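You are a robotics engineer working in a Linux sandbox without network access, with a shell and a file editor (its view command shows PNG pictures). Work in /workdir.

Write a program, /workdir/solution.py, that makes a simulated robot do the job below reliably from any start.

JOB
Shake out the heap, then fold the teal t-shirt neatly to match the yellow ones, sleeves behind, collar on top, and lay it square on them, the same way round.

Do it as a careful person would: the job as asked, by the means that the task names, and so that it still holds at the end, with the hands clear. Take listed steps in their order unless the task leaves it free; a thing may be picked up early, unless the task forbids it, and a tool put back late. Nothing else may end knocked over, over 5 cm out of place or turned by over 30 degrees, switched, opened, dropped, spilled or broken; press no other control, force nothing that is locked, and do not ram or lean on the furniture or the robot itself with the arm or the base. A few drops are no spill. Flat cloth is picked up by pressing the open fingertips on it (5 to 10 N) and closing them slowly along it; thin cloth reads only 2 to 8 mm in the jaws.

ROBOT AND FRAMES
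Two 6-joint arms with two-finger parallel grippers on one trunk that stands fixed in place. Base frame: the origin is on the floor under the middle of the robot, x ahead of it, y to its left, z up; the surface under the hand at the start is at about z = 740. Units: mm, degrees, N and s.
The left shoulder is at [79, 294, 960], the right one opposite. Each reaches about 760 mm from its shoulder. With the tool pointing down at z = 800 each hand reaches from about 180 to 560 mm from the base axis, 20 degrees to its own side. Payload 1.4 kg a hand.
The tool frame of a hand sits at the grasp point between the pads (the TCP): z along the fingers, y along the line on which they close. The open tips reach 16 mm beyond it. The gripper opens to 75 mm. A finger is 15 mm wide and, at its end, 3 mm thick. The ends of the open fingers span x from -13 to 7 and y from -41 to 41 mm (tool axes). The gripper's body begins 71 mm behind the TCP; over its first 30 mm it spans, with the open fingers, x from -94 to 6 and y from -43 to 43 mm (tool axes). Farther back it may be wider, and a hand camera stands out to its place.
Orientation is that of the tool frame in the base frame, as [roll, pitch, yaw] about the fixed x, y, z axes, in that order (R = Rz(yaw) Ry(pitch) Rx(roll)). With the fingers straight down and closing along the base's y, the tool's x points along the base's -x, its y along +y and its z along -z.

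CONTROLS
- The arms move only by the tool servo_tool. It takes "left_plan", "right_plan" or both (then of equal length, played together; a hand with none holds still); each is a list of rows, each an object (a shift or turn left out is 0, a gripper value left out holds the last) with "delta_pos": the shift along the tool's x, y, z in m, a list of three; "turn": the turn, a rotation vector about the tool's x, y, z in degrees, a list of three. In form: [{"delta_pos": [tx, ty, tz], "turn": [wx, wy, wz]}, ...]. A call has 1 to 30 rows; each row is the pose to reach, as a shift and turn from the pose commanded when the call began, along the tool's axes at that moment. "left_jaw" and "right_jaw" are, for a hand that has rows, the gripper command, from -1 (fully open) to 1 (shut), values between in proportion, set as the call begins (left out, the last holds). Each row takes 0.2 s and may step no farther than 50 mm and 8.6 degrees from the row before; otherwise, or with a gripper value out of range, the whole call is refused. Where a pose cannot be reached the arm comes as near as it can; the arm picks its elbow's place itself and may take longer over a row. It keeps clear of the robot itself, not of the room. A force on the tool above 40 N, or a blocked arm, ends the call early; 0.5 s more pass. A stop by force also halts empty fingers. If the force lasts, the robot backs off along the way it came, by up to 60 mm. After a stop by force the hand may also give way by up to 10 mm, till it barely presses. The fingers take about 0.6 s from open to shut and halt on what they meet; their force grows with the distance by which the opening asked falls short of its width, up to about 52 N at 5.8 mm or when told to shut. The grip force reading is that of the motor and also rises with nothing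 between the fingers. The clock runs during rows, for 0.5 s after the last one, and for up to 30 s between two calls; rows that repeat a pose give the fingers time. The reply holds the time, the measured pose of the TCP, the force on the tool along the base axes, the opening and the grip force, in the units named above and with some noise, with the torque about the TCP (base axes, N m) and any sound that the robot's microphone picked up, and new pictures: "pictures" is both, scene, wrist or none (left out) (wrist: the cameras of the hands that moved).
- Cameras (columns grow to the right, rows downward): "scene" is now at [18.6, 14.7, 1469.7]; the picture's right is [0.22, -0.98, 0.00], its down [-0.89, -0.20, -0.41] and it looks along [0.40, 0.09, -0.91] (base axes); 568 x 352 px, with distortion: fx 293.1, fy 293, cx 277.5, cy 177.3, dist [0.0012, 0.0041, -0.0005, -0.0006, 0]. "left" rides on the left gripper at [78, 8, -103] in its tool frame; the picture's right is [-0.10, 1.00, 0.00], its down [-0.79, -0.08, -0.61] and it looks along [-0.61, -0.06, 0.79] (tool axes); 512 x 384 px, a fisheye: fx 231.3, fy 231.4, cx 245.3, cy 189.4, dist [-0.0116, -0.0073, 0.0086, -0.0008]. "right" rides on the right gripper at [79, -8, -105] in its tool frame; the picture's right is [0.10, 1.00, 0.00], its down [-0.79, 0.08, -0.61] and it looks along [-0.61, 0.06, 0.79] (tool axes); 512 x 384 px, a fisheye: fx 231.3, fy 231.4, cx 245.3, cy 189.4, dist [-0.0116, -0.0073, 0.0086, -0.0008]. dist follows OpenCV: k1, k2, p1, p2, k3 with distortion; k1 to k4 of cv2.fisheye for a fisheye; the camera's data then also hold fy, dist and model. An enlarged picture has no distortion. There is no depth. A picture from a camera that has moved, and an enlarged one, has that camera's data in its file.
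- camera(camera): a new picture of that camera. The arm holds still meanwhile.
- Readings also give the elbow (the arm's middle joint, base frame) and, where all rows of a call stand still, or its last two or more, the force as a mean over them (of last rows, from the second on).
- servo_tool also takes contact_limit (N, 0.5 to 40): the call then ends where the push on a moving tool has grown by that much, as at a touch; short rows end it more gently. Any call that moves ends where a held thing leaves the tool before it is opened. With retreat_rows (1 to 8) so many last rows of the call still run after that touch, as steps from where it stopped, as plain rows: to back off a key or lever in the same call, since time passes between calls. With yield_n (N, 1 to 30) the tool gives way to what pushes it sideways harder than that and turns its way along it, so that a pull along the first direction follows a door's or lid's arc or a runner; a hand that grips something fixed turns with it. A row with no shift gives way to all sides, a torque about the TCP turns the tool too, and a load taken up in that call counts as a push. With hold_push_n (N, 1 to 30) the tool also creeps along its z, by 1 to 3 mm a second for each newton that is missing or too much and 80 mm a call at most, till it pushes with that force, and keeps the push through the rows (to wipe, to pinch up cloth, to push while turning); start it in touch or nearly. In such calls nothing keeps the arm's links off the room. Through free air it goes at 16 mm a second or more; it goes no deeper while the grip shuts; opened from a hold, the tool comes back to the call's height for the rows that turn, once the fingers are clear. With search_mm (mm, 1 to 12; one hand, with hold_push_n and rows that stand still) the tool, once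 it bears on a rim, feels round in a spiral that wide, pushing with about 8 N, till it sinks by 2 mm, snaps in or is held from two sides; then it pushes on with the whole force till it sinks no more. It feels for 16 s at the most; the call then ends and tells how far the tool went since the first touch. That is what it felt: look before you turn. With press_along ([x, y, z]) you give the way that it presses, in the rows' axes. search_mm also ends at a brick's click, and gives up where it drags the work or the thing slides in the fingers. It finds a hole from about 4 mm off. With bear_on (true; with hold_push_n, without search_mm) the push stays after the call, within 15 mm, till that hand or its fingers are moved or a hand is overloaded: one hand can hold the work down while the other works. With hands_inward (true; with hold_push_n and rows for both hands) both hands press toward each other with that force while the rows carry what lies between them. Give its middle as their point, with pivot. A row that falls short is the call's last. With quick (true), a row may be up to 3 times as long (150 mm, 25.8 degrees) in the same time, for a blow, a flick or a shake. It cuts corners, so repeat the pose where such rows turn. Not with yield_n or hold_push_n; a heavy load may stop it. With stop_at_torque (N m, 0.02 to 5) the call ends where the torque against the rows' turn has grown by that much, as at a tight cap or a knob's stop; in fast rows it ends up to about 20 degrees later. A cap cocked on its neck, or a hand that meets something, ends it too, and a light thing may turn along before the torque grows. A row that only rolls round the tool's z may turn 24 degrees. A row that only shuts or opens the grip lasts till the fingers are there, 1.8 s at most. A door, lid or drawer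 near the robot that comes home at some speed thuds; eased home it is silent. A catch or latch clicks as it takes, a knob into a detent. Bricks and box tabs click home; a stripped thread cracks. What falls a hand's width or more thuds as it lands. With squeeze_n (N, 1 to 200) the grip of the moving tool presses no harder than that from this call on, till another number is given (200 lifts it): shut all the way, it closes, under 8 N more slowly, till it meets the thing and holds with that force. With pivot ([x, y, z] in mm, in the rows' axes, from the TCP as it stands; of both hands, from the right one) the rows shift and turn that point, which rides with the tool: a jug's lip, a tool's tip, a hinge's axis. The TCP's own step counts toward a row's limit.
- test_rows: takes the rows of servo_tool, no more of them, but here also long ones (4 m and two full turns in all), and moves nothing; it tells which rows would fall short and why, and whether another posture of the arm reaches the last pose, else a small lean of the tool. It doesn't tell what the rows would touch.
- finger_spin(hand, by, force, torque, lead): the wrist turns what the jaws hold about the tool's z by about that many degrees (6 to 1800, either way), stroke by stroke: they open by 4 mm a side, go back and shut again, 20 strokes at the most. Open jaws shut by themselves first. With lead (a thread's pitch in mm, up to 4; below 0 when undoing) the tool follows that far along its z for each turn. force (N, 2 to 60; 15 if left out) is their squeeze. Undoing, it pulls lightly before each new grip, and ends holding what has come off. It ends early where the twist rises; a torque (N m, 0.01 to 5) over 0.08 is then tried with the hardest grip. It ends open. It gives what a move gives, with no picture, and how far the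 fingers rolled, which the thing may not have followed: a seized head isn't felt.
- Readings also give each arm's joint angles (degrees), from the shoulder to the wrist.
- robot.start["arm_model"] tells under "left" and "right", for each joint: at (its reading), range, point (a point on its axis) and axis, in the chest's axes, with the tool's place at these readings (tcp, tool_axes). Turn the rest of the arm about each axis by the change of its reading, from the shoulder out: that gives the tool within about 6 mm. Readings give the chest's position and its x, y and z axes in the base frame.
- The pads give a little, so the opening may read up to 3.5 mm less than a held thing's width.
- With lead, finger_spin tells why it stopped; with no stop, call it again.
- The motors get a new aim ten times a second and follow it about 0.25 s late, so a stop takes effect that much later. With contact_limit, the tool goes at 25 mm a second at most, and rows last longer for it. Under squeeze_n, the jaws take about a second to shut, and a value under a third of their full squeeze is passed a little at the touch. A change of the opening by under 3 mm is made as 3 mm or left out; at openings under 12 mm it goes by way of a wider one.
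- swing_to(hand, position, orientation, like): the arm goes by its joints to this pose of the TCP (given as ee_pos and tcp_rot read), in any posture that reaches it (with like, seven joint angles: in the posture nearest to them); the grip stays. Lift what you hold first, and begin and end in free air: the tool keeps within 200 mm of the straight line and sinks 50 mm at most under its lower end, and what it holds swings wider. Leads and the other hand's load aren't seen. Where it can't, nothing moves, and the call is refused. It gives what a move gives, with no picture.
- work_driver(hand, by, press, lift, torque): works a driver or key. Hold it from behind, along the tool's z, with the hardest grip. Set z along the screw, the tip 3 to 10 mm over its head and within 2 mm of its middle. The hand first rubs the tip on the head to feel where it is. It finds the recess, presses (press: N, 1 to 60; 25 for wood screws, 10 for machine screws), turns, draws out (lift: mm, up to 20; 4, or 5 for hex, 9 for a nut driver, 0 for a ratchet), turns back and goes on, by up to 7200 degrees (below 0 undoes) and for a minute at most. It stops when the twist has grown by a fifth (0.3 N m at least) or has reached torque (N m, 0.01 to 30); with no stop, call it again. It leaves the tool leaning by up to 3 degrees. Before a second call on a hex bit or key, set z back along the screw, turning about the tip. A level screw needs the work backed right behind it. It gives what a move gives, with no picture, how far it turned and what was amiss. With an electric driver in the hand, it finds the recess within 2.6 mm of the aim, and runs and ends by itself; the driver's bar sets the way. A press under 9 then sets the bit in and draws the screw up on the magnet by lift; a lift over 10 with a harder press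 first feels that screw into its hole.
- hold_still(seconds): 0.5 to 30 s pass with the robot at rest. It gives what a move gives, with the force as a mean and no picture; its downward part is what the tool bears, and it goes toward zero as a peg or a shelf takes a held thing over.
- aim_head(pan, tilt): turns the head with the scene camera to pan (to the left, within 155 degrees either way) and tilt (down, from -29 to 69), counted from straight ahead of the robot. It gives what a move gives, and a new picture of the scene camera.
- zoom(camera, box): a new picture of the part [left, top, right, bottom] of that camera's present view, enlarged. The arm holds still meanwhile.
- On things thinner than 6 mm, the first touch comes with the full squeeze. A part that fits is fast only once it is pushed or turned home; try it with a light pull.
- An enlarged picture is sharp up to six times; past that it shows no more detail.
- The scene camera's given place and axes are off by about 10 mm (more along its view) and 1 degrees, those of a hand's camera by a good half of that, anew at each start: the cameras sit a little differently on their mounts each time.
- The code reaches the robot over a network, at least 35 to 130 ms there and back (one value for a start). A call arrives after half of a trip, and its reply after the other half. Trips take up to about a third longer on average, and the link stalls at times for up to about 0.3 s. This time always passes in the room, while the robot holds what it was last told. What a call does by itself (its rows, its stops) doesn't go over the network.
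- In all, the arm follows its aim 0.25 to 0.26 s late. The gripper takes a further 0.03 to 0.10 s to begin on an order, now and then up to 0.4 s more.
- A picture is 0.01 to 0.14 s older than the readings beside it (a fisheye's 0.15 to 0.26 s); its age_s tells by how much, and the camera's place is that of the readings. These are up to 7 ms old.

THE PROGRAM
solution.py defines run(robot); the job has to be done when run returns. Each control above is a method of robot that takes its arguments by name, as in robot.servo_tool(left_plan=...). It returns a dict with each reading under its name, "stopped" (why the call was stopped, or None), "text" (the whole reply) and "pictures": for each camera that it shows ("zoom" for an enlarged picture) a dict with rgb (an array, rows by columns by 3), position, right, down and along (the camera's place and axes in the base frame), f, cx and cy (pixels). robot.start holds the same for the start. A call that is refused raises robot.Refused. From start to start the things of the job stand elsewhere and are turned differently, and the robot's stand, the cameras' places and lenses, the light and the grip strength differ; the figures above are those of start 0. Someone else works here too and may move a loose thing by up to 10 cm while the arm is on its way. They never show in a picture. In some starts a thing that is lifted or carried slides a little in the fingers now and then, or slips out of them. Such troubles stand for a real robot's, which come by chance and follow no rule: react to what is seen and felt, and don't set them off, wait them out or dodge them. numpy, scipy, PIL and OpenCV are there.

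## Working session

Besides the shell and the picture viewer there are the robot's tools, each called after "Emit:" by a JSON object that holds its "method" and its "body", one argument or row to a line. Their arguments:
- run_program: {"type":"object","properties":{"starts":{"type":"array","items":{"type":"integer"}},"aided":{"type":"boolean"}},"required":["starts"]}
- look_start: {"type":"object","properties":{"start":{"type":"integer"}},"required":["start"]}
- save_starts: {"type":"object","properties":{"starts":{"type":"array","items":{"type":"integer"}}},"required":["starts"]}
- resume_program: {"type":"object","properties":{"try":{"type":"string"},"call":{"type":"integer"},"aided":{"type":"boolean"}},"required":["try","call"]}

Start 0 reads:
time: 0.0
left_ee_pos: [335.6, 207.5, 980.0]
left_tcp_rot: [179.8, -0.1, 179.5]
left_ft_force: [-0.6, 0.5, -0.7]
left_moment: [-0.01, -0.01, 0.0]
left_width: 75.0
left_grasp_force: 0.1
left_joint angles: [16.3, 13.5, 0.0, 89.5, 77.2, 90.2, 15.8]
left_elbow: [137.9, 276.9, 1217.1]
right_ee_pos: [268.9, -44.5, 987.5]
right_tcp_rot: [-179.6, 0.4, -179.2]
right_ft_force: [-0.3, 0.7, -0.2]
right_moment: [0.02, 0.02, -0.02]
right_width: 75.0
right_grasp_force: 0.2
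right_joint angles: [45.6, 19.6, 0.0, 79.8, 80.6, 90.6, 44.9]
right_elbow: [136.1, -221.9, 1208.9]
chest position: [0.2, 0.1, 960.0]
chest axes: [[1.0, 0.0003, 0.0], [-0.0003, 1.0, 0.0], [0.0, 0.0, 1.0]]
head pan, tilt: [12.8, 65.6]
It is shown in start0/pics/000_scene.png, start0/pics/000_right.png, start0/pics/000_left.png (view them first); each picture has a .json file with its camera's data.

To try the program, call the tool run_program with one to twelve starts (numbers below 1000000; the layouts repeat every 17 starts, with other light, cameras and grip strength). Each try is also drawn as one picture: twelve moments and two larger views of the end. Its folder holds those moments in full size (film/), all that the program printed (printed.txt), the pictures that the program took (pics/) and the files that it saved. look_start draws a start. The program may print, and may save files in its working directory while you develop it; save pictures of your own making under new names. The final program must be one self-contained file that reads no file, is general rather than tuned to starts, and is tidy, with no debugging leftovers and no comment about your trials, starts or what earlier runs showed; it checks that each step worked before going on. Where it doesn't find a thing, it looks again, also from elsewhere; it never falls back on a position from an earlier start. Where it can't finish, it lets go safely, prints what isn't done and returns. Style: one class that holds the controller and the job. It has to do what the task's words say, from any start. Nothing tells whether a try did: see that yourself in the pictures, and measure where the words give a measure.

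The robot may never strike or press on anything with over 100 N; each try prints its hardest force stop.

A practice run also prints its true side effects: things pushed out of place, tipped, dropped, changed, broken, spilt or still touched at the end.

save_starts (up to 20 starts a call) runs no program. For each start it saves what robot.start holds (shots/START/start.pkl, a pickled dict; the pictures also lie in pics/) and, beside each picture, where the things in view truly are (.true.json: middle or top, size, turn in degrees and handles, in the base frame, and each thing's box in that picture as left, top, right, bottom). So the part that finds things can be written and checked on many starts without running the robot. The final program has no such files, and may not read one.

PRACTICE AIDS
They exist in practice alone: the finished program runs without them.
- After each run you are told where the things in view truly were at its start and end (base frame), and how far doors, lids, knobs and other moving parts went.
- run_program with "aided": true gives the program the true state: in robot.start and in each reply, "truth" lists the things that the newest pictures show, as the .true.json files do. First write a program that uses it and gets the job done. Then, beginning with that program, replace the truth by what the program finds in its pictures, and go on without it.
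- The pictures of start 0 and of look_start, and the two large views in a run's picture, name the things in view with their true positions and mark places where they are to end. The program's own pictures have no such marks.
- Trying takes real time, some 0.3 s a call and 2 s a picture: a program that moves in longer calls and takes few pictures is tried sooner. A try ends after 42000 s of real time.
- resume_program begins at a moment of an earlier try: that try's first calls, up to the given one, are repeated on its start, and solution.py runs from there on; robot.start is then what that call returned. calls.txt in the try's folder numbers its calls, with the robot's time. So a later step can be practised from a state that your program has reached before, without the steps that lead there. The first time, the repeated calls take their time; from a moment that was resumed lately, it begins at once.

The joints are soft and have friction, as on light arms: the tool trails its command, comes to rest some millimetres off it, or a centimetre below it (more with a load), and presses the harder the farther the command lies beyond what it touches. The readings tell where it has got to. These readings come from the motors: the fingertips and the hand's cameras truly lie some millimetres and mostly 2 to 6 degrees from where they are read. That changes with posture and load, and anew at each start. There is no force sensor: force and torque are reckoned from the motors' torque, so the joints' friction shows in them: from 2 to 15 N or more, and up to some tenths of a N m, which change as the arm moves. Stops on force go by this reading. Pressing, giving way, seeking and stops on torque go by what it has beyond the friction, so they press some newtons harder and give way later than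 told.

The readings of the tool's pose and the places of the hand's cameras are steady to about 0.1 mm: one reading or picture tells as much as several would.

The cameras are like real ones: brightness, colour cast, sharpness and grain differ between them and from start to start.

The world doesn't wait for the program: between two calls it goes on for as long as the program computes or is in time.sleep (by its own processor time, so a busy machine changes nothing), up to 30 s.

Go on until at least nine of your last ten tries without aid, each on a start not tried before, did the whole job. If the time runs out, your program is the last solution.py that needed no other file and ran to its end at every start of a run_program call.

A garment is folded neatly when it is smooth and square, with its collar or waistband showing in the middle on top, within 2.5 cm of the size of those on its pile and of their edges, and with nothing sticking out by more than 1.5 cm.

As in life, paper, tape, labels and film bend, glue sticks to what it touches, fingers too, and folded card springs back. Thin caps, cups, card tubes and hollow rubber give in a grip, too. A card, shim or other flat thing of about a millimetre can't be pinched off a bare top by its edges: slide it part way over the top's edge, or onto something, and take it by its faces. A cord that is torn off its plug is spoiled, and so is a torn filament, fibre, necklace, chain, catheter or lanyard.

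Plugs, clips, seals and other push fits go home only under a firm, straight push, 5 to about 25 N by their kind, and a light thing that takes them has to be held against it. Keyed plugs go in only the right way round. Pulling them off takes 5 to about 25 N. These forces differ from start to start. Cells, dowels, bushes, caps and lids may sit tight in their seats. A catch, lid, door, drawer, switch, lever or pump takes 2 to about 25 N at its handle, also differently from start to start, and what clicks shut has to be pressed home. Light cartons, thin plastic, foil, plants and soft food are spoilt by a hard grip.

```bash
cd /workdir; ls -laR . | head -50; cat start0/pics/*.json; nproc; free -g; python3 -c "import cv2, scipy, numpy; print(cv2.__version__, scipy.__version__, numpy.__version__)"; pip list 2>/dev/null
```

```text
.:
total 16
drwxr-xr-x  4 agent agent 4096 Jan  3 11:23 .
drwxr-xr-x 22 root  root  4096 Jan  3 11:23 ..
drwxr-xr-x  2 agent agent 4096 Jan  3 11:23 pics
drwxr-xr-x  3 agent agent 4096 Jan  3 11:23 start0

./pics:
total 8
drwxr-xr-x 2 agent agent 4096 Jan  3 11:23 .
drwxr-xr-x 4 agent agent 4096 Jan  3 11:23 ..

./start0:
total 12
drwxr-xr-x 3 agent agent 4096 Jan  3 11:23 .
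drwxr-xr-x 4 agent agent 4096 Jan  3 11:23 ..
drwxr-xr-x 2 agent agent 4096 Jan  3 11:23 pics

./start0/pics:
total 796
drwxr-xr-x 2 agent agent   4096 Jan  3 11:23 .
drwxr-xr-x 3 agent agent   4096 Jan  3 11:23 ..
-rw-r--r-- 1 agent agent    273 Jan  1  1970 000_left.json
-rw-r--r-- 1 agent agent 247429 Jan  1  1970 000_left.png
-rw-r--r-- 1 agent agent    274 Jan  1  1970 000_right.json
-rw-r--r-- 1 agent agent 234700 Jan  1  1970 000_right.png
-rw-r--r-- 1 agent agent    273 Jan  1  1970 000_scene.json
-rw-r--r-- 1 agent agent 304023 Jan  1  1970 000_scene.png
{"position": [258.0, 216.6, 1083.4], "right": [0.1059, 0.9943, 0.0034], "down": [0.788, -0.086, 0.6097], "along": [0.6065, -0.0619, -0.7926], "f": 231.3, "cx": 245.3, "cy": 189.4, "fy": 231.4, "dist": [-0.0116, -0.0073, 0.0086, -0.0008], "model": "fisheye", "age_s": 0.164}{"position": [190.0, -51.7, 1091.5], "right": [-0.1107, 0.9938, -0.0081], "down": [0.7824, 0.0923, 0.6159], "along": [0.6129, 0.062, -0.7878], "f": 231.3, "cx": 245.3, "cy": 189.4, "fy": 231.4, "dist": [-0.0116, -0.0073, 0.0086, -0.0008], "model": "fisheye", "age_s": 0.198}{"position": [18.6, 14.7, 1469.7], "right": [0.2217, -0.9751, 0.0], "down": [-0.8877, -0.2018, -0.4138], "along": [0.4035, 0.0917, -0.9104], "f": 293.1, "cx": 277.5, "cy": 177.3, "fy": 293.0, "dist": [0.0012, 0.0041, -0.0005, -0.0006, 0], "model": "radial", "age_s": 0.047}2
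               total        used        free      shared  buff/cache   available
Mem:               3           0           3           0           0           3
Swap:              0           0           0
4.12.0 1.16.1 2.3.5
```

View /workdir/start0/pics/000_scene.png

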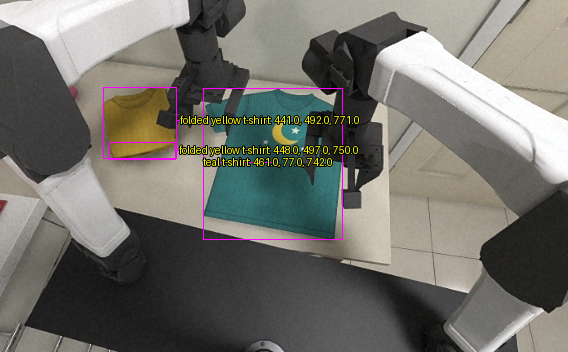

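View /workdir/start0/pics/000_left.png

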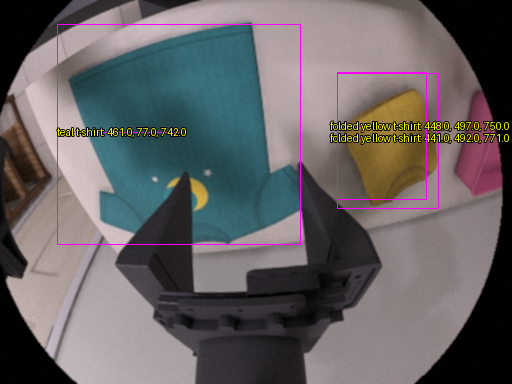

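View /workdir/start0/pics/000_right.png

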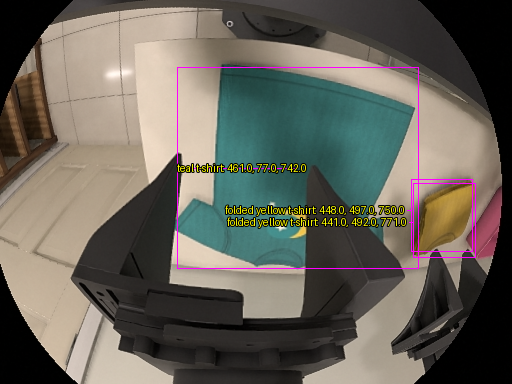

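Emit:
{"method": "save_starts", "body": {
  "starts": [0,1,2,3,4,5,6,7,8,9,10,11,12,13,14,15,16]
}}

```text
shots/0: start.pkl, pics/000_scene.true.json, pics/000_right.true.json, pics/000_left.true.json
shots/1: start.pkl, pics/000_scene.true.json, pics/000_right.true.json, pics/000_left.true.json
shots/2: start.pkl, pics/000_scene.true.json, pics/000_right.true.json, pics/000_left.true.json
shots/3: start.pkl, pics/000_scene.true.json, pics/000_right.true.json, pics/000_left.true.json
shots/4: start.pkl, pics/000_scene.true.json, pics/000_right.true.json, pics/000_left.true.json
shots/5: start.pkl, pics/000_scene.true.json, pics/000_right.true.json, pics/000_left.true.json
shots/6: start.pkl, pics/000_scene.true.json, pics/000_right.true.json, pics/000_left.true.json
shots/7: start.pkl, pics/000_scene.true.json, pics/000_right.true.json, pics/000_left.true.json
shots/8: start.pkl, pics/000_scene.true.json, pics/000_right.true.json, pics/000_left.true.json
shots/9: start.pkl, pics/000_scene.true.json, pics/000_right.true.json, pics/000_left.true.json
shots/10: start.pkl, pics/000_scene.true.json, pics/000_right.true.json, pics/000_left.true.json
shots/11: start.pkl, pics/000_scene.true.json, pics/000_right.true.json, pics/000_left.true.json
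shots/12: start.pkl, pics/000_scene.true.json, pics/000_right.true.json, pics/000_left.true.json
shots/13: start.pkl, pics/000_scene.true.json, pics/000_right.true.json, pics/000_left.true.json
shots/14: start.pkl, pics/000_scene.true.json, pics/000_right.true.json, pics/000_left.true.json
shots/15: start.pkl, pics/000_scene.true.json, pics/000_right.true.json, pics/000_left.true.json
shots/16: start.pkl, pics/000_scene.true.json, pics/000_right.true.json, pics/000_left.true.json
```

Emit:
{"method": "look_start", "body": {
  "start": 1
}}

```text
time: 0.0
left_ee_pos: [302.7, 254.9, 950.0]
left_tcp_rot: [179.5, 0.0, 179.7]
left_ft_force: [-0.5, -0.5, -0.9]
left_moment: [0.0, -0.01, 0.03]
left_width: 75.0
left_grasp_force: 0.1
left_joint angles: [9.2, 4.4, 0.0, 106.8, 68.8, 90.5, 9.0]
left_elbow: [100.1, 293.1, 1222.9]
right_ee_pos: [268.2, -19.9, 950.6]
right_tcp_rot: [179.7, -0.5, -179.1]
right_ft_force: [-0.2, -1.3, -0.1]
right_moment: [-0.01, 0.01, 0.01]
right_width: 75.0
right_grasp_force: 0.0
right_joint angles: [47.8, 23.7, 0.0, 82.7, 73.8, 89.4, 46.9]
right_elbow: [144.9, -207.2, 1202.2]
chest position: [0.2, 0.0, 960.1]
chest axes: [[1.0, 0.0002, 0.0], [-0.0002, 1.0, 0.0], [0.0, 0.0, 1.0]]
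head pan, tilt: [21.4, 66.7]
pictures: runs/002_start1/pics/000_scene.png, runs/002_start1/pics/000_right.png, runs/002_start1/pics/000_left.png
```

```bash
cd /workdir; ls shots/1 shots/1/pics; cat shots/1/pics/000_scene.true.json; echo; python3 -c "
import pickle
d=pickle.load(open('shots/1/start.pkl','rb'))
for k,v in d.items():
    if k!='pictures': print(k, v)
for k,v in d['pictures'].items():
    print(k, {a:(b if a!='rgb' else b.shape) for a,b in v.items()})
"
python3 -c "
import cv2, numpy as np
ims=[cv2.imread(f'shots/{i}/pics/000_scene.png') for i in range(17)]
for i,im in enumerate(ims): cv2.putText(im,str(i),(5,25),0,0.9,(0,0,255),2)
ims.append(ims[0]*0)
cv2.imwrite('m1.png',np.vstack([np.hstack(ims[i:i+3]) for i in range(0,9,3)]))
cv2.imwrite('m2.png',np.vstack([np.hstack(ims[i:i+3]) for i in range(9,18,3)]))
"
```

```text
shots/1:
pics
start.pkl

shots/1/pics:
000_left.json
000_left.png
000_left.true.json
000_right.json
000_right.png
000_right.true.json
000_scene.json
000_scene.png
000_scene.true.json
{"time_s": 0.0, "things": [{"name": "teal t-shirt", "centre": [412.0, 133.0, 742.0], "corners": [[165.0, 276.0, 742.0], [197.0, -55.0, 742.0], [550.0, -108.0, 743.0], [502.0, 395.0, 743.0]], "top_z": 748.0, "own_corners": [[165.0, 276.0, 742.0], [197.0, -55.0, 742.0], [550.0, -108.0, 743.0], [502.0, 395.0, 743.0]], "lies_open": 1.0, "neck": [614.0, 152.0, 742.0], "box": [223, 98, 349, 237]}, {"name": "folded yellow t-shirt", "centre": [306.0, 492.0, 771.0], "size": [189.0, 229.0, 21.0], "yaw": -72.0, "tilt": 0, "foot_top_z": [761.0, 782.0], "box": [147, 113, 211, 174]}, {"name": "folded yellow t-shirt", "centre": [315.0, 505.0, 750.0], "size": [189.0, 229.0, 21.0], "yaw": -75.0, "tilt": 0, "foot_top_z": [738.0, 762.0], "box": [162, 123, 211, 176]}]}
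stopped None
text time: 0.0
left_ee_pos: [302.7, 254.9, 950.0]
left_tcp_rot: [179.5, 0.0, 179.7]
left_ft_force: [-0.5, -0.5, -0.9]
left_moment: [0.0, -0.01, 0.03]
left_width: 75.0
left_grasp_force: 0.1
left_joint angles: [9.2, 4.4, 0.0, 106.8, 68.8, 90.5, 9.0]
left_elbow: [100.1, 293.1, 1222.9]
right_ee_pos: [268.2, -19.9, 950.6]
right_tcp_rot: [179.7, -0.5, -179.1]
right_ft_force: [-0.2, -1.3, -0.1]
right_moment: [-0.01, 0.01, 0.01]
right_width: 75.0
right_grasp_force: 0.0
right_joint angles: [47.8, 23.7, 0.0, 82.7, 73.8, 89.4, 46.9]
right_elbow: [144.9, -207.2, 1202.2]
chest position: [0.2, 0.0, 960.1]
chest axes: [[1.0, 0.0002, 0.0], [-0.0002, 1.0, 0.0], [0.0, 0.0, 1.0]]
head pan, tilt: [21.4, 66.7]
time 0.0
left_ee_pos [302.7, 254.9, 950.0]
left_tcp_rot [179.5, 0.0, 179.7]
left_ft_force [-0.5, -0.5, -0.9]
left_moment [0.0, -0.01, 0.03]
left_width 75.0
left_grasp_force 0.1
left_joint angles [9.2, 4.4, 0.0, 106.8, 68.8, 90.5, 9.0]
left_elbow [100.1, 293.1, 1222.9]
right_ee_pos [268.2, -19.9, 950.6]
right_tcp_rot [179.7, -0.5, -179.1]
right_ft_force [-0.2, -1.3, -0.1]
right_moment [-0.01, 0.01, 0.01]
right_width 75.0
right_grasp_force 0.0
right_joint angles [47.8, 23.7, 0.0, 82.7, 73.8, 89.4, 46.9]
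right_elbow [144.9, -207.2, 1202.2]
chest position [0.2, 0.0, 960.1]
chest axes [[1.0, 0.0002, 0.0], [-0.0002, 1.0, 0.0], [0.0, 0.0, 1.0]]
head pan, tilt [21.4, 66.7]
arm_model {'left': {'at': [9.24, 4.45, 0.0, 106.83, 68.76, 90.45, 8.96], 'range': [[-148.0, 173.0], [-88.0, 118.0], [0.0, 0.0], [2.0, 175.0], [-88.0, 88.0], [2.0, 178.0], [-118.0, 118.0]], 'point': [[60.0, 300.0, -40.9], [79.7, 296.8, 0.0], [79.7, 296.8, 0.0], [99.9, 293.5, 263.2], [346.8, 253.3, 230.2], [385.7, 247.0, 156.1], [346.7, 253.6, 120.9]], 'axis': [[0.0, 0.0, -1.0], [0.1606, 0.987, 0.0], [0.0, 0.0, 0.0], [0.1606, 0.987, 0.0], [0.1606, 0.987, 0.0], [0.987, -0.1606, -0.0008], [-0.0005, -0.0079, 1.0]], 'slides': [False, False, False, False, False, False, False], 'tcp': [302.8, 254.9, -10.1], 'tool_axes': [[-1.0, 0.005, -0.0004], [0.005, 1.0, 0.0079], [0.0005, 0.0079, -1.0]]}, 'right': {'at': [47.82, 23.68, 0.0, 82.65, 73.79, 89.41, 46.89], 'range': [[-148.0, 173.0], [-88.0, 118.0], [0.0, 0.0], [2.0, 175.0], [-88.0, 88.0], [2.0, 178.0], [-118.0, 118.0]], 'point': [[60.0, -300.0, -40.9], [73.4, -285.2, 0.0], [73.4, -285.2, 0.0], [144.6, -206.6, 241.8], [313.8, -19.9, 230.5], [340.3, 9.2, 156.4], [313.4, -19.8, 121.2]], 'axis': [[0.0, 0.0, 1.0], [-0.741, 0.6715, 0.0], [0.0, 0.0, 0.0], [-0.741, 0.6715, 0.0], [-0.741, 0.6715, 0.0], [-0.6715, -0.741, 0.0021], [-0.009, 0.0054, -0.9999]], 'slides': [False, False, False, False, False, False, False], 'tcp': [268.2, -19.8, -9.4], 'tool_axes': [[-0.9998, -0.0162, 0.0089], [-0.0162, 0.9999, 0.0055], [-0.009, 0.0054, -0.9999]]}}
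scene {'position': array([  14. ,   23.5, 1468.3]), 'right': array([ 0.3644, -0.9313,  0.    ]), 'down': array([-0.8556, -0.3347, -0.3948]), 'along': array([ 0.3677,  0.1439, -0.9187]), 'f': 255.4, 'cx': 277.5, 'cy': 177.3, 'fy': 255.4, 'dist': array([ 0.0012,  0.0041, -0.0005, -0.0006,  0.    ]), 'model': 'radial', 'age_s': 0.046, 'rgb': (352, 568, 3)}
right {'position': array([ 191.2,  -28.5, 1055.8]), 'right': array([-0.1134,  0.9935,  0.0056]), 'down': array([0.7911, 0.087 , 0.6054]), 'along': array([ 0.601 ,  0.0731, -0.7958]), 'f': 231.3, 'cx': 245.3, 'cy': 189.4, 'fy': 231.4, 'dist': array([-0.0116, -0.0073,  0.0086, -0.0008]), 'model': 'fisheye', 'age_s': 0.169, 'rgb': (384, 512, 3)}
left {'position': array([ 223.3,  263.8, 1055.4]), 'right': array([0.1021, 0.9947, 0.0072]), 'down': array([ 0.7864, -0.0852,  0.6118]), 'along': array([ 0.6093, -0.0567, -0.791 ]), 'f': 231.3, 'cx': 245.3, 'cy': 189.4, 'fy': 231.4, 'dist': array([-0.0116, -0.0073,  0.0086, -0.0008]), 'model': 'fisheye', 'age_s': 0.168, 'rgb': (384, 512, 3)}
```

View /workdir/m1.png

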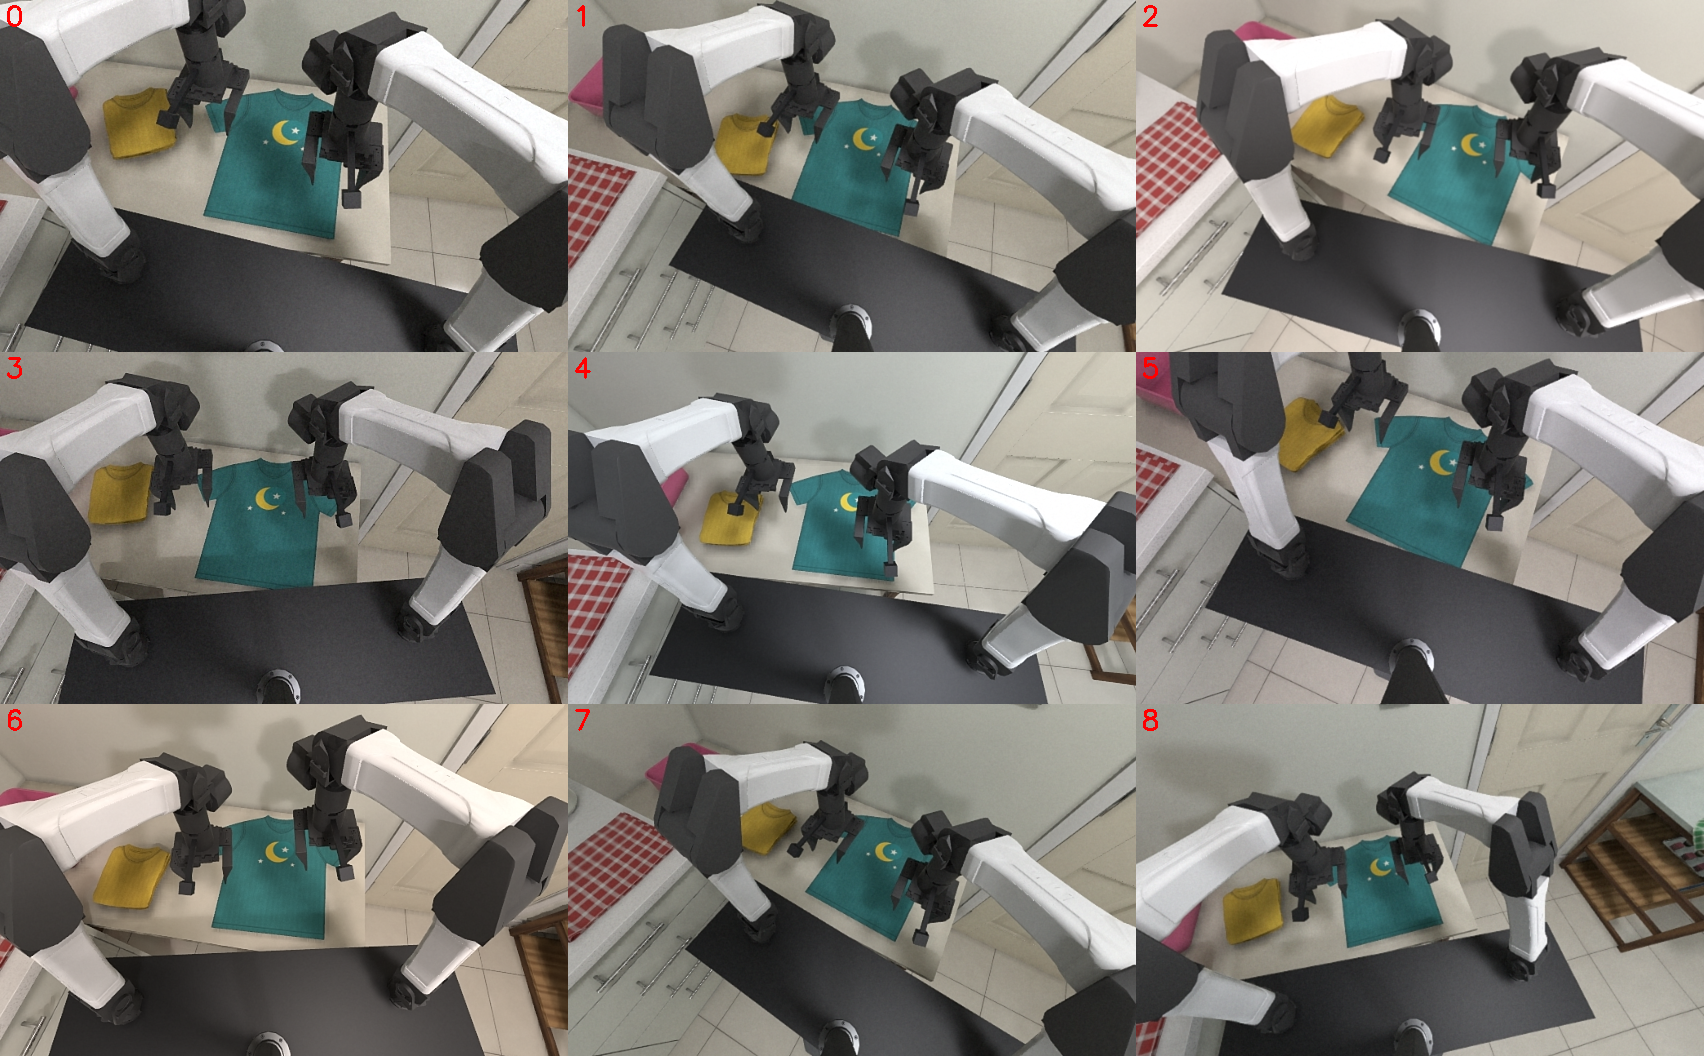

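View /workdir/m2.png

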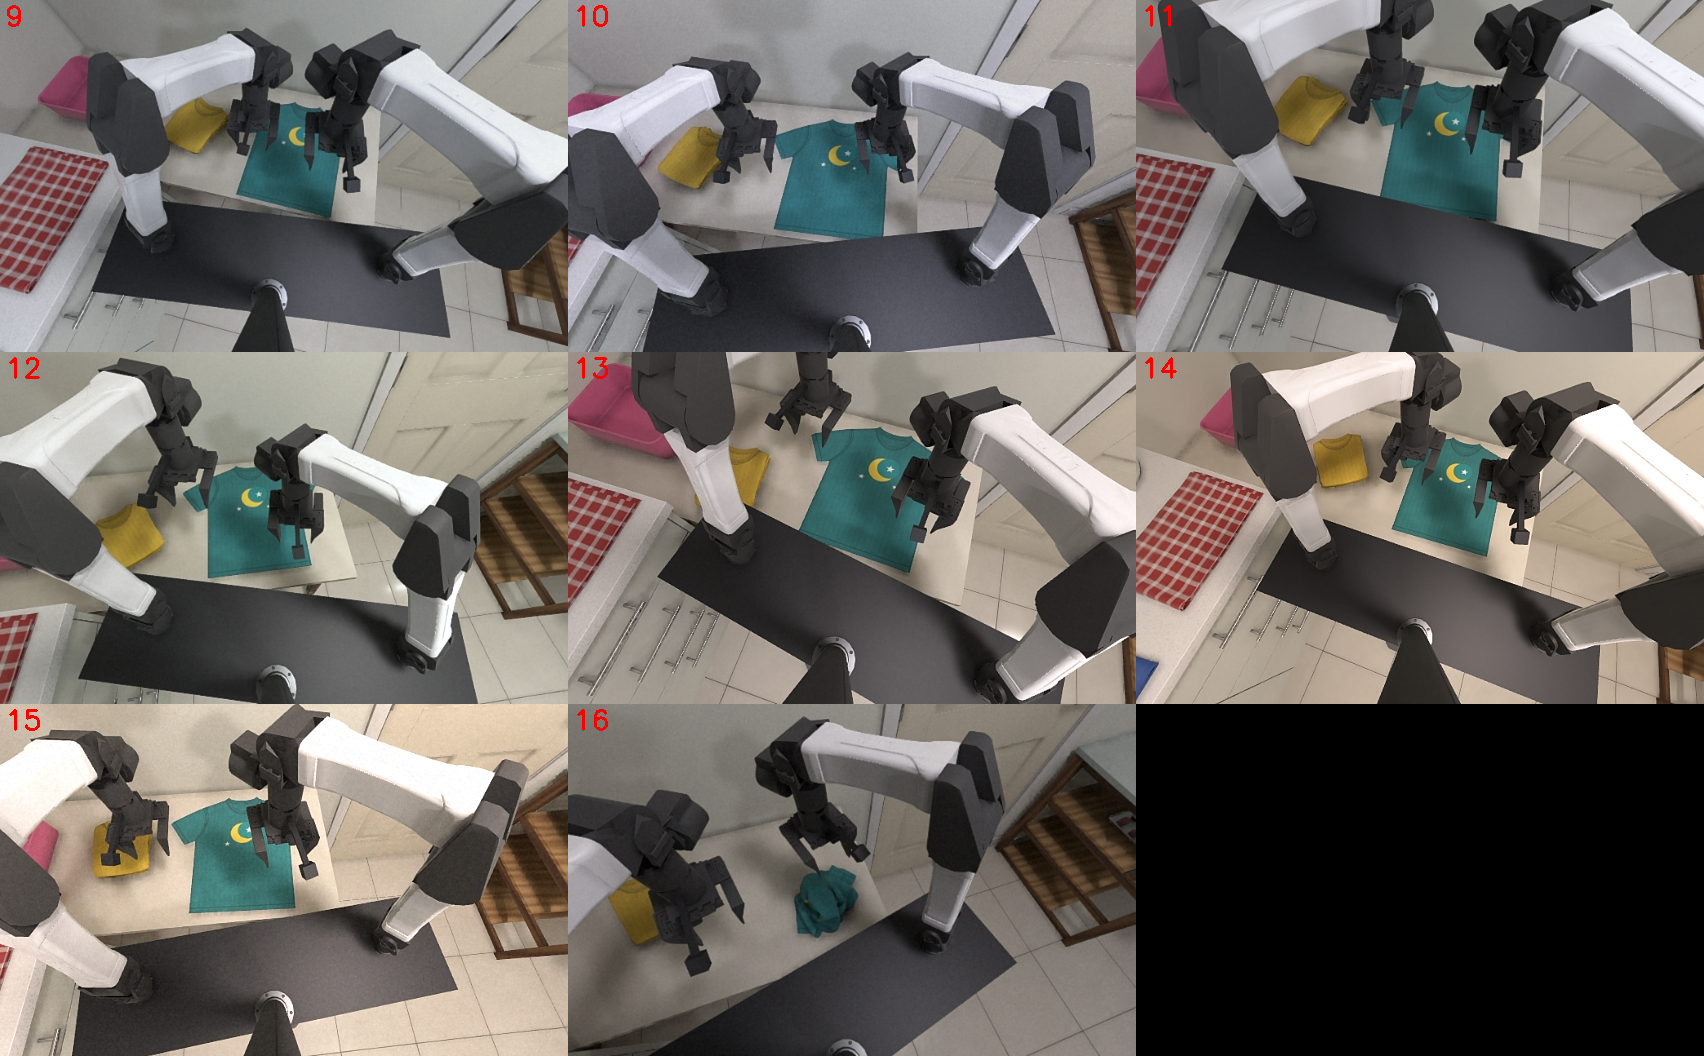

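Emit:
{"method": "save_starts", "body": {
  "starts": [17,18,19,33,50,67,84,101,1000,1001,5002,20003,123456,999999,500000,77777,31337,4242,118,135]
}}

```text
shots/17: start.pkl, pics/000_scene.true.json, pics/000_right.true.json, pics/000_left.true.json
shots/18: start.pkl, pics/000_scene.true.json, pics/000_right.true.json, pics/000_left.true.json
shots/19: start.pkl, pics/000_scene.true.json, pics/000_right.true.json, pics/000_left.true.json
shots/33: start.pkl, pics/000_scene.true.json, pics/000_right.true.json, pics/000_left.true.json
shots/50: start.pkl, pics/000_scene.true.json, pics/000_right.true.json, pics/000_left.true.json
shots/67: start.pkl, pics/000_scene.true.json, pics/000_right.true.json, pics/000_left.true.json
shots/84: start.pkl, pics/000_scene.true.json, pics/000_right.true.json, pics/000_left.true.json
shots/101: start.pkl, pics/000_scene.true.json, pics/000_right.true.json, pics/000_left.true.json
shots/1000: start.pkl, pics/000_scene.true.json, pics/000_right.true.json, pics/000_left.true.json
shots/1001: start.pkl, pics/000_scene.true.json, pics/000_right.true.json, pics/000_left.true.json
shots/5002: start.pkl, pics/000_scene.true.json, pics/000_right.true.json, pics/000_left.true.json
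shots/20003: start.pkl, pics/000_scene.true.json, pics/000_right.true.json, pics/000_left.true.json
shots/123456: start.pkl, pics/000_scene.true.json, pics/000_right.true.json, pics/000_left.true.json
shots/999999: start.pkl, pics/000_scene.true.json, pics/000_right.true.json, pics/000_left.true.json
shots/500000: start.pkl, pics/000_scene.true.json, pics/000_right.true.json, pics/000_left.true.json
shots/77777: start.pkl, pics/000_scene.true.json, pics/000_right.true.json, pics/000_left.true.json
shots/31337: start.pkl, pics/000_scene.true.json, pics/000_right.true.json, pics/000_left.true.json
shots/4242: start.pkl, pics/000_scene.true.json, pics/000_right.true.json, pics/000_left.true.json
shots/118: start.pkl, pics/000_scene.true.json, pics/000_right.true.json, pics/000_left.true.json
shots/135: start.pkl, pics/000_scene.true.json, pics/000_right.true.json, pics/000_left.true.json
```

```bash
cd /workdir; for i in $(seq 0 16); do echo "== $i"; python3 -c "
import json
for c in ['scene']:
    d=json.load(open('shots/$i/pics/000_%s.true.json'%c))
    for t in d['things']:
        t.pop('box'); print(t)
"; done
```

```text
== 0
{'name': 'teal t-shirt', 'centre': [461.0, 77.0, 742.0], 'corners': [[239.0, -102.0, 742.0], [589.0, -169.0, 743.0], [561.0, 335.0, 743.0], [220.0, 230.0, 742.0]], 'top_z': 748.0, 'own_corners': [[220.0, 230.0, 742.0], [239.0, -102.0, 742.0], [589.0, -169.0, 743.0], [561.0, 335.0, 743.0]], 'lies_open': 1.0, 'neck': [663.0, 88.0, 742.0]}
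{'name': 'folded yellow t-shirt', 'centre': [441.0, 492.0, 771.0], 'size': [189.0, 229.0, 21.0], 'yaw': -57.0, 'tilt': 0, 'foot_top_z': [761.0, 782.0]}
{'name': 'folded yellow t-shirt', 'centre': [448.0, 497.0, 750.0], 'size': [189.0, 229.0, 21.0], 'yaw': -60.0, 'tilt': 0, 'foot_top_z': [738.0, 762.0]}
== 1
{'name': 'teal t-shirt', 'centre': [412.0, 133.0, 742.0], 'corners': [[165.0, 276.0, 742.0], [197.0, -55.0, 742.0], [550.0, -108.0, 743.0], [502.0, 395.0, 743.0]], 'top_z': 748.0, 'own_corners': [[165.0, 276.0, 742.0], [197.0, -55.0, 742.0], [550.0, -108.0, 743.0], [502.0, 395.0, 743.0]], 'lies_open': 1.0, 'neck': [614.0, 152.0, 742.0]}
{'name': 'folded yellow t-shirt', 'centre': [306.0, 492.0, 771.0], 'size': [189.0, 229.0, 21.0], 'yaw': -72.0, 'tilt': 0, 'foot_top_z': [761.0, 782.0]}
{'name': 'folded yellow t-shirt', 'centre': [315.0, 505.0, 750.0], 'size': [189.0, 229.0, 21.0], 'yaw': -75.0, 'tilt': 0, 'foot_top_z': [738.0, 762.0]}
== 2
{'name': 'teal t-shirt', 'centre': [449.0, -44.0, 742.0], 'corners': [[263.0, 172.0, 742.0], [184.0, -151.0, 742.0], [500.0, -317.0, 743.0], [620.0, 173.0, 743.0]], 'top_z': 748.0, 'own_corners': [[263.0, 172.0, 742.0], [184.0, -151.0, 742.0], [500.0, -317.0, 743.0], [620.0, 173.0, 743.0]], 'lies_open': 1.0, 'neck': [646.0, -93.0, 742.0]}
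{'name': 'folded yellow t-shirt', 'centre': [455.0, 437.0, 771.0], 'size': [189.0, 229.0, 21.0], 'yaw': -103.0, 'tilt': 0, 'foot_top_z': [761.0, 782.0]}
{'name': 'folded yellow t-shirt', 'centre': [466.0, 438.0, 750.0], 'size': [189.0, 229.0, 21.0], 'yaw': -106.0, 'tilt': 0, 'foot_top_z': [738.0, 762.0]}
== 3
{'name': 'teal t-shirt', 'centre': [427.0, 3.0, 742.0], 'corners': [[237.0, 215.0, 742.0], [165.0, -110.0, 742.0], [485.0, -268.0, 743.0], [594.0, 224.0, 743.0]], 'top_z': 748.0, 'own_corners': [[237.0, 215.0, 742.0], [165.0, -110.0, 742.0], [485.0, -268.0, 743.0], [594.0, 224.0, 743.0]], 'lies_open': 1.0, 'neck': [625.0, -41.0, 742.0]}
{'name': 'folded yellow t-shirt', 'centre': [530.0, 452.0, 771.0], 'size': [189.0, 229.0, 21.0], 'yaw': -88.0, 'tilt': 0, 'foot_top_z': [761.0, 782.0]}
{'name': 'folded yellow t-shirt', 'centre': [542.0, 461.0, 750.0], 'size': [189.0, 229.0, 21.0], 'yaw': -91.0, 'tilt': 0, 'foot_top_z': [738.0, 762.0]}
== 4
{'name': 'teal t-shirt', 'centre': [468.0, 53.0, 742.0], 'corners': [[232.0, 213.0, 742.0], [241.0, -119.0, 742.0], [590.0, -196.0, 743.0], [576.0, 308.0, 743.0]], 'top_z': 749.0, 'own_corners': [[232.0, 213.0, 742.0], [241.0, -119.0, 742.0], [590.0, -196.0, 743.0], [576.0, 308.0, 743.0]], 'lies_open': 1.0, 'neck': [671.0, 59.0, 742.0]}
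{'name': 'folded yellow t-shirt', 'centre': [389.0, 464.0, 771.0], 'size': [189.0, 229.0, 21.0], 'yaw': -82.0, 'tilt': 0, 'foot_top_z': [761.0, 782.0]}
{'name': 'folded yellow t-shirt', 'centre': [400.0, 473.0, 750.0], 'size': [189.0, 229.0, 21.0], 'yaw': -85.0, 'tilt': 0, 'foot_top_z': [738.0, 762.0]}
== 5
{'name': 'teal t-shirt', 'centre': [427.0, 78.0, 742.0], 'corners': [[174.0, -54.0, 742.0], [505.0, -188.0, 743.0], [575.0, 312.0, 743.0], [221.0, 275.0, 742.0]], 'top_z': 748.0, 'own_corners': [[221.0, 275.0, 742.0], [174.0, -54.0, 742.0], [505.0, -188.0, 743.0], [575.0, 312.0, 743.0]], 'lies_open': 1.0, 'neck': [628.0, 50.0, 742.0]}
{'name': 'folded yellow t-shirt', 'centre': [433.0, 500.0, 771.0], 'size': [189.0, 229.0, 21.0], 'yaw': -110.0, 'tilt': 0, 'foot_top_z': [761.0, 782.0]}
{'name': 'folded yellow t-shirt', 'centre': [443.0, 500.0, 750.0], 'size': [189.0, 229.0, 21.0], 'yaw': -113.0, 'tilt': 0, 'foot_top_z': [738.0, 762.0]}
== 6
{'name': 'teal t-shirt', 'centre': [467.0, -36.0, 742.0], 'corners': [[263.0, 163.0, 742.0], [213.0, -166.0, 742.0], [542.0, -303.0, 743.0], [618.0, 196.0, 743.0]], 'top_z': 749.0, 'own_corners': [[263.0, 163.0, 742.0], [213.0, -166.0, 742.0], [542.0, -303.0, 743.0], [618.0, 196.0, 743.0]], 'lies_open': 1.0, 'neck': [667.0, -67.0, 742.0]}
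{'name': 'folded yellow t-shirt', 'centre': [439.0, 417.0, 771.0], 'size': [189.0, 229.0, 21.0], 'yaw': -98.0, 'tilt': 0, 'foot_top_z': [761.0, 782.0]}
{'name': 'folded yellow t-shirt', 'centre': [451.0, 420.0, 750.0], 'size': [189.0, 229.0, 21.0], 'yaw': -101.0, 'tilt': 0, 'foot_top_z': [738.0, 762.0]}
== 7
{'name': 'teal t-shirt', 'centre': [480.0, 156.0, 742.0], 'corners': [[252.0, -16.0, 742.0], [600.0, -93.0, 743.0], [588.0, 411.0, 743.0], [244.0, 317.0, 742.0]], 'top_z': 748.0, 'own_corners': [[244.0, 317.0, 742.0], [252.0, -16.0, 742.0], [600.0, -93.0, 743.0], [588.0, 411.0, 743.0]], 'lies_open': 1.0, 'neck': [682.0, 161.0, 742.0]}
{'name': 'folded yellow t-shirt', 'centre': [379.0, 601.0, 771.0], 'size': [189.0, 229.0, 21.0], 'yaw': -84.0, 'tilt': 0, 'foot_top_z': [761.0, 782.0]}
{'name': 'folded yellow t-shirt', 'centre': [389.0, 606.0, 750.0], 'size': [189.0, 229.0, 21.0], 'yaw': -87.0, 'tilt': 0, 'foot_top_z': [738.0, 762.0]}
== 8
{'name': 'teal t-shirt', 'centre': [469.0, 25.0, 742.0], 'corners': [[226.0, 174.0, 742.0], [250.0, -158.0, 742.0], [601.0, -218.0, 742.0], [565.0, 285.0, 743.0]], 'top_z': 749.0, 'own_corners': [[226.0, 174.0, 742.0], [250.0, -158.0, 742.0], [601.0, -218.0, 742.0], [565.0, 285.0, 743.0]], 'lies_open': 1.0, 'neck': [671.0, 40.0, 742.0]}
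{'name': 'folded yellow t-shirt', 'centre': [420.0, 485.0, 771.0], 'size': [189.0, 229.0, 21.0], 'yaw': -75.0, 'tilt': 0, 'foot_top_z': [761.0, 782.0]}
{'name': 'folded yellow t-shirt', 'centre': [430.0, 497.0, 750.0], 'size': [189.0, 229.0, 21.0], 'yaw': -78.0, 'tilt': 0, 'foot_top_z': [738.0, 762.0]}
== 9
{'name': 'teal t-shirt', 'centre': [451.0, -39.0, 742.0], 'corners': [[243.0, 156.0, 742.0], [200.0, -174.0, 742.0], [532.0, -304.0, 743.0], [598.0, 196.0, 743.0]], 'top_z': 750.0, 'own_corners': [[243.0, 156.0, 742.0], [200.0, -174.0, 742.0], [532.0, -304.0, 743.0], [598.0, 196.0, 743.0]], 'lies_open': 1.0, 'neck': [652.0, -65.0, 742.0]}
{'name': 'folded yellow t-shirt', 'centre': [499.0, 355.0, 771.0], 'size': [189.0, 229.0, 21.0], 'yaw': -112.0, 'tilt': 0, 'foot_top_z': [761.0, 782.0]}
{'name': 'folded yellow t-shirt', 'centre': [508.0, 354.0, 750.0], 'size': [189.0, 229.0, 21.0], 'yaw': -115.0, 'tilt': 0, 'foot_top_z': [738.0, 762.0]}
== 10
{'name': 'teal t-shirt', 'centre': [436.0, -10.0, 742.0], 'corners': [[247.0, 204.0, 742.0], [173.0, -121.0, 742.0], [491.0, -281.0, 743.0], [604.0, 211.0, 743.0]], 'top_z': 748.0, 'own_corners': [[247.0, 204.0, 742.0], [173.0, -121.0, 742.0], [491.0, -281.0, 743.0], [604.0, 211.0, 743.0]], 'lies_open': 1.0, 'neck': [633.0, -55.0, 742.0]}
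{'name': 'folded yellow t-shirt', 'centre': [529.0, 467.0, 771.0], 'size': [189.0, 229.0, 21.0], 'yaw': -120.0, 'tilt': 0, 'foot_top_z': [761.0, 782.0]}
{'name': 'folded yellow t-shirt', 'centre': [539.0, 465.0, 750.0], 'size': [189.0, 229.0, 21.0], 'yaw': -122.0, 'tilt': 0, 'foot_top_z': [738.0, 762.0]}
== 11
{'name': 'teal t-shirt', 'centre': [415.0, 19.0, 742.0], 'corners': [[170.0, 164.0, 742.0], [199.0, -168.0, 742.0], [552.0, -222.0, 743.0], [507.0, 280.0, 743.0]], 'top_z': 748.0, 'own_corners': [[170.0, 164.0, 742.0], [199.0, -168.0, 742.0], [552.0, -222.0, 743.0], [507.0, 280.0, 743.0]], 'lies_open': 1.0, 'neck': [617.0, 37.0, 742.0]}
{'name': 'folded yellow t-shirt', 'centre': [408.0, 465.0, 771.0], 'size': [189.0, 229.0, 21.0], 'yaw': -105.0, 'tilt': 0, 'foot_top_z': [761.0, 782.0]}
{'name': 'folded yellow t-shirt', 'centre': [417.0, 466.0, 750.0], 'size': [189.0, 229.0, 21.0], 'yaw': -108.0, 'tilt': 0, 'foot_top_z': [738.0, 762.0]}
== 12
{'name': 'teal t-shirt', 'centre': [465.0, 142.0, 742.0], 'corners': [[199.0, 245.0, 742.0], [282.0, -77.0, 742.0], [639.0, -74.0, 743.0], [513.0, 414.0, 743.0]], 'top_z': 749.0, 'own_corners': [[199.0, 245.0, 742.0], [282.0, -77.0, 742.0], [639.0, -74.0, 743.0], [513.0, 414.0, 743.0]], 'lies_open': 1.0, 'neck': [661.0, 192.0, 742.0]}
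{'name': 'folded yellow t-shirt', 'centre': [307.0, 538.0, 771.0], 'size': [189.0, 229.0, 21.0], 'yaw': -44.0, 'tilt': 0, 'foot_top_z': [761.0, 782.0]}
{'name': 'folded yellow t-shirt', 'centre': [311.0, 545.0, 750.0], 'size': [189.0, 229.0, 21.0], 'yaw': -47.0, 'tilt': 0, 'foot_top_z': [738.0, 762.0]}
== 13
{'name': 'teal t-shirt', 'centre': [432.0, 109.0, 742.0], 'corners': [[224.0, -87.0, 742.0], [579.0, -127.0, 743.0], [513.0, 374.0, 743.0], [181.0, 243.0, 742.0]], 'top_z': 749.0, 'own_corners': [[181.0, 243.0, 742.0], [224.0, -87.0, 742.0], [579.0, -127.0, 743.0], [513.0, 374.0, 743.0]], 'lies_open': 1.0, 'neck': [633.0, 135.0, 742.0]}
{'name': 'folded yellow t-shirt', 'centre': [245.0, 500.0, 771.0], 'size': [189.0, 229.0, 21.0], 'yaw': -70.0, 'tilt': 0, 'foot_top_z': [761.0, 782.0]}
{'name': 'folded yellow t-shirt', 'centre': [253.0, 514.0, 750.0], 'size': [189.0, 229.0, 21.0], 'yaw': -73.0, 'tilt': 0, 'foot_top_z': [738.0, 762.0]}
== 14
{'name': 'teal t-shirt', 'centre': [474.0, 26.0, 742.0], 'corners': [[235.0, 183.0, 742.0], [249.0, -150.0, 742.0], [599.0, -221.0, 743.0], [578.0, 283.0, 743.0]], 'top_z': 748.0, 'own_corners': [[235.0, 183.0, 742.0], [249.0, -150.0, 742.0], [599.0, -221.0, 743.0], [578.0, 283.0, 743.0]], 'lies_open': 1.0, 'neck': [676.0, 34.0, 742.0]}
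{'name': 'folded yellow t-shirt', 'centre': [429.0, 460.0, 771.0], 'size': [189.0, 229.0, 21.0], 'yaw': -55.0, 'tilt': 0, 'foot_top_z': [761.0, 782.0]}
{'name': 'folded yellow t-shirt', 'centre': [434.0, 466.0, 750.0], 'size': [189.0, 229.0, 21.0], 'yaw': -58.0, 'tilt': 0, 'foot_top_z': [738.0, 762.0]}
== 15
{'name': 'teal t-shirt', 'centre': [464.0, 23.0, 742.0], 'corners': [[213.0, -113.0, 742.0], [546.0, -242.0, 743.0], [609.0, 259.0, 743.0], [255.0, 218.0, 742.0]], 'top_z': 749.0, 'own_corners': [[255.0, 218.0, 742.0], [213.0, -113.0, 742.0], [546.0, -242.0, 743.0], [609.0, 259.0, 743.0]], 'lies_open': 1.0, 'neck': [665.0, -3.0, 742.0]}
{'name': 'folded yellow t-shirt', 'centre': [525.0, 418.0, 771.0], 'size': [189.0, 229.0, 21.0], 'yaw': -89.0, 'tilt': 0, 'foot_top_z': [761.0, 782.0]}
{'name': 'folded yellow t-shirt', 'centre': [537.0, 426.0, 750.0], 'size': [189.0, 229.0, 21.0], 'yaw': -91.0, 'tilt': 0, 'foot_top_z': [738.0, 762.0]}
== 16
{'name': 'teal t-shirt', 'centre': [322.0, -147.0, 772.0], 'corners': [[234.0, -76.0, 744.0], [344.0, -271.0, 748.0], [409.0, -210.0, 742.0], [274.0, -35.0, 744.0]], 'top_z': 851.0, 'own_corners': [[244.0, -135.0, 741.0], [316.0, -141.0, 741.0], [350.0, -253.0, 741.0], [284.0, -60.0, 741.0]], 'lies_open': 0.2, 'neck': [400.0, -186.0, 745.0]}
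{'name': 'folded yellow t-shirt', 'centre': [566.0, 278.0, 771.0], 'size': [189.0, 229.0, 21.0], 'yaw': -81.0, 'tilt': 0, 'foot_top_z': [761.0, 782.0]}
```

```bash
cd /workdir; for i in 17 18 19 33 50 67 84 101 1000 1001 5002 20003 123456 999999 500000 77777 31337 4242 118 135; do python3 -c "
import json
for c in ['scene']:
    d=json.load(open('shots/$i/pics/000_%s.true.json'%c))
    print($i, $i%17, [(t['centre'], t.get('lies_open'), t.get('yaw'), t.get('neck')) for t in d['things']])
"; done
python3 -c "
import cv2, numpy as np
L=[16,33,50,67,84,101,118,135,17,18,19,1000]
ims=[cv2.imread(f'shots/{i}/pics/000_scene.png') for i in L]
for i,im in zip(L,ims): cv2.putText(im,str(i),(5,25),0,0.9,(0,0,255),2)
cv2.imwrite('m1.png',np.vstack([np.hstack(ims[i:i+3]) for i in range(0,12,3)]))
"
```

```text
17 0 [([461.0, 77.0, 742.0], 1.0, None, [663.0, 88.0, 742.0]), ([441.0, 492.0, 771.0], None, -57.0, None), ([448.0, 497.0, 750.0], None, -60.0, None)]
18 1 [([412.0, 133.0, 742.0], 1.0, None, [614.0, 152.0, 742.0]), ([306.0, 492.0, 771.0], None, -72.0, None), ([315.0, 505.0, 750.0], None, -75.0, None)]
19 2 [([449.0, -44.0, 742.0], 1.0, None, [646.0, -93.0, 742.0])]
33 16 [([322.0, -147.0, 772.0], 0.2, None, [400.0, -186.0, 745.0]), ([566.0, 278.0, 771.0], None, -81.0, None), ([576.0, 285.0, 750.0], None, -84.0, None)]
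50 16 [([322.0, -147.0, 772.0], 0.2, None, [400.0, -186.0, 745.0]), ([566.0, 278.0, 771.0], None, -81.0, None)]
67 16 [([322.0, -147.0, 772.0], 0.2, None, [400.0, -186.0, 745.0]), ([566.0, 278.0, 771.0], None, -81.0, None), ([576.0, 285.0, 750.0], None, -84.0, None)]
84 16 [([322.0, -147.0, 772.0], 0.2, None, [400.0, -186.0, 745.0]), ([566.0, 278.0, 771.0], None, -81.0, None)]
101 16 [([322.0, -147.0, 772.0], 0.2, None, [400.0, -186.0, 745.0]), ([566.0, 278.0, 771.0], None, -81.0, None), ([576.0, 285.0, 750.0], None, -84.0, None)]
1000 14 [([474.0, 26.0, 742.0], 1.0, None, [676.0, 34.0, 742.0]), ([429.0, 460.0, 771.0], None, -55.0, None), ([434.0, 466.0, 750.0], None, -58.0, None)]
1001 15 [([464.0, 23.0, 742.0], 1.0, None, [665.0, -3.0, 742.0]), ([525.0, 418.0, 771.0], None, -89.0, None), ([537.0, 426.0, 750.0], None, -91.0, None)]
5002 4 [([468.0, 53.0, 742.0], 1.0, None, [671.0, 59.0, 742.0]), ([389.0, 464.0, 771.0], None, -82.0, None), ([400.0, 473.0, 750.0], None, -85.0, None)]
20003 11 [([415.0, 19.0, 742.0], 1.0, None, [617.0, 36.0, 742.0]), ([408.0, 464.0, 771.0], None, -105.0, None), ([417.0, 466.0, 750.0], None, -108.0, None)]
123456 2 [([449.0, -44.0, 742.0], 1.0, None, [646.0, -93.0, 742.0]), ([455.0, 437.0, 771.0], None, -103.0, None), ([466.0, 438.0, 750.0], None, -106.0, None)]
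999999 8 [([469.0, 25.0, 742.0], 1.0, None, [671.0, 40.0, 742.0]), ([420.0, 485.0, 771.0], None, -75.0, None), ([430.0, 497.0, 750.0], None, -78.0, None)]
500000 13 [([432.0, 109.0, 742.0], 1.0, None, [633.0, 135.0, 742.0]), ([245.0, 500.0, 771.0], None, -70.0, None), ([253.0, 514.0, 750.0], None, -73.0, None)]
77777 2 [([449.0, -44.0, 742.0], 1.0, None, [646.0, -93.0, 742.0]), ([455.0, 437.0, 771.0], None, -103.0, None), ([466.0, 438.0, 750.0], None, -106.0, None)]
31337 6 [([467.0, -36.0, 742.0], 1.0, None, [667.0, -67.0, 742.0]), ([439.0, 417.0, 771.0], None, -98.0, None), ([451.0, 420.0, 750.0], None, -101.0, None)]
4242 9 [([451.0, -39.0, 742.0], 1.0, None, [652.0, -65.0, 742.0]), ([499.0, 355.0, 771.0], None, -112.0, None), ([508.0, 354.0, 750.0], None, -115.0, None)]
118 16 [([322.0, -147.0, 772.0], 0.2, None, [400.0, -186.0, 745.0]), ([566.0, 278.0, 771.0], None, -81.0, None), ([576.0, 285.0, 750.0], None, -84.0, None)]
135 16 [([322.0, -147.0, 772.0], 0.2, None, [400.0, -186.0, 745.0]), ([566.0, 278.0, 771.0], None, -81.0, None), ([576.0, 285.0, 750.0], None, -84.0, None)]
```

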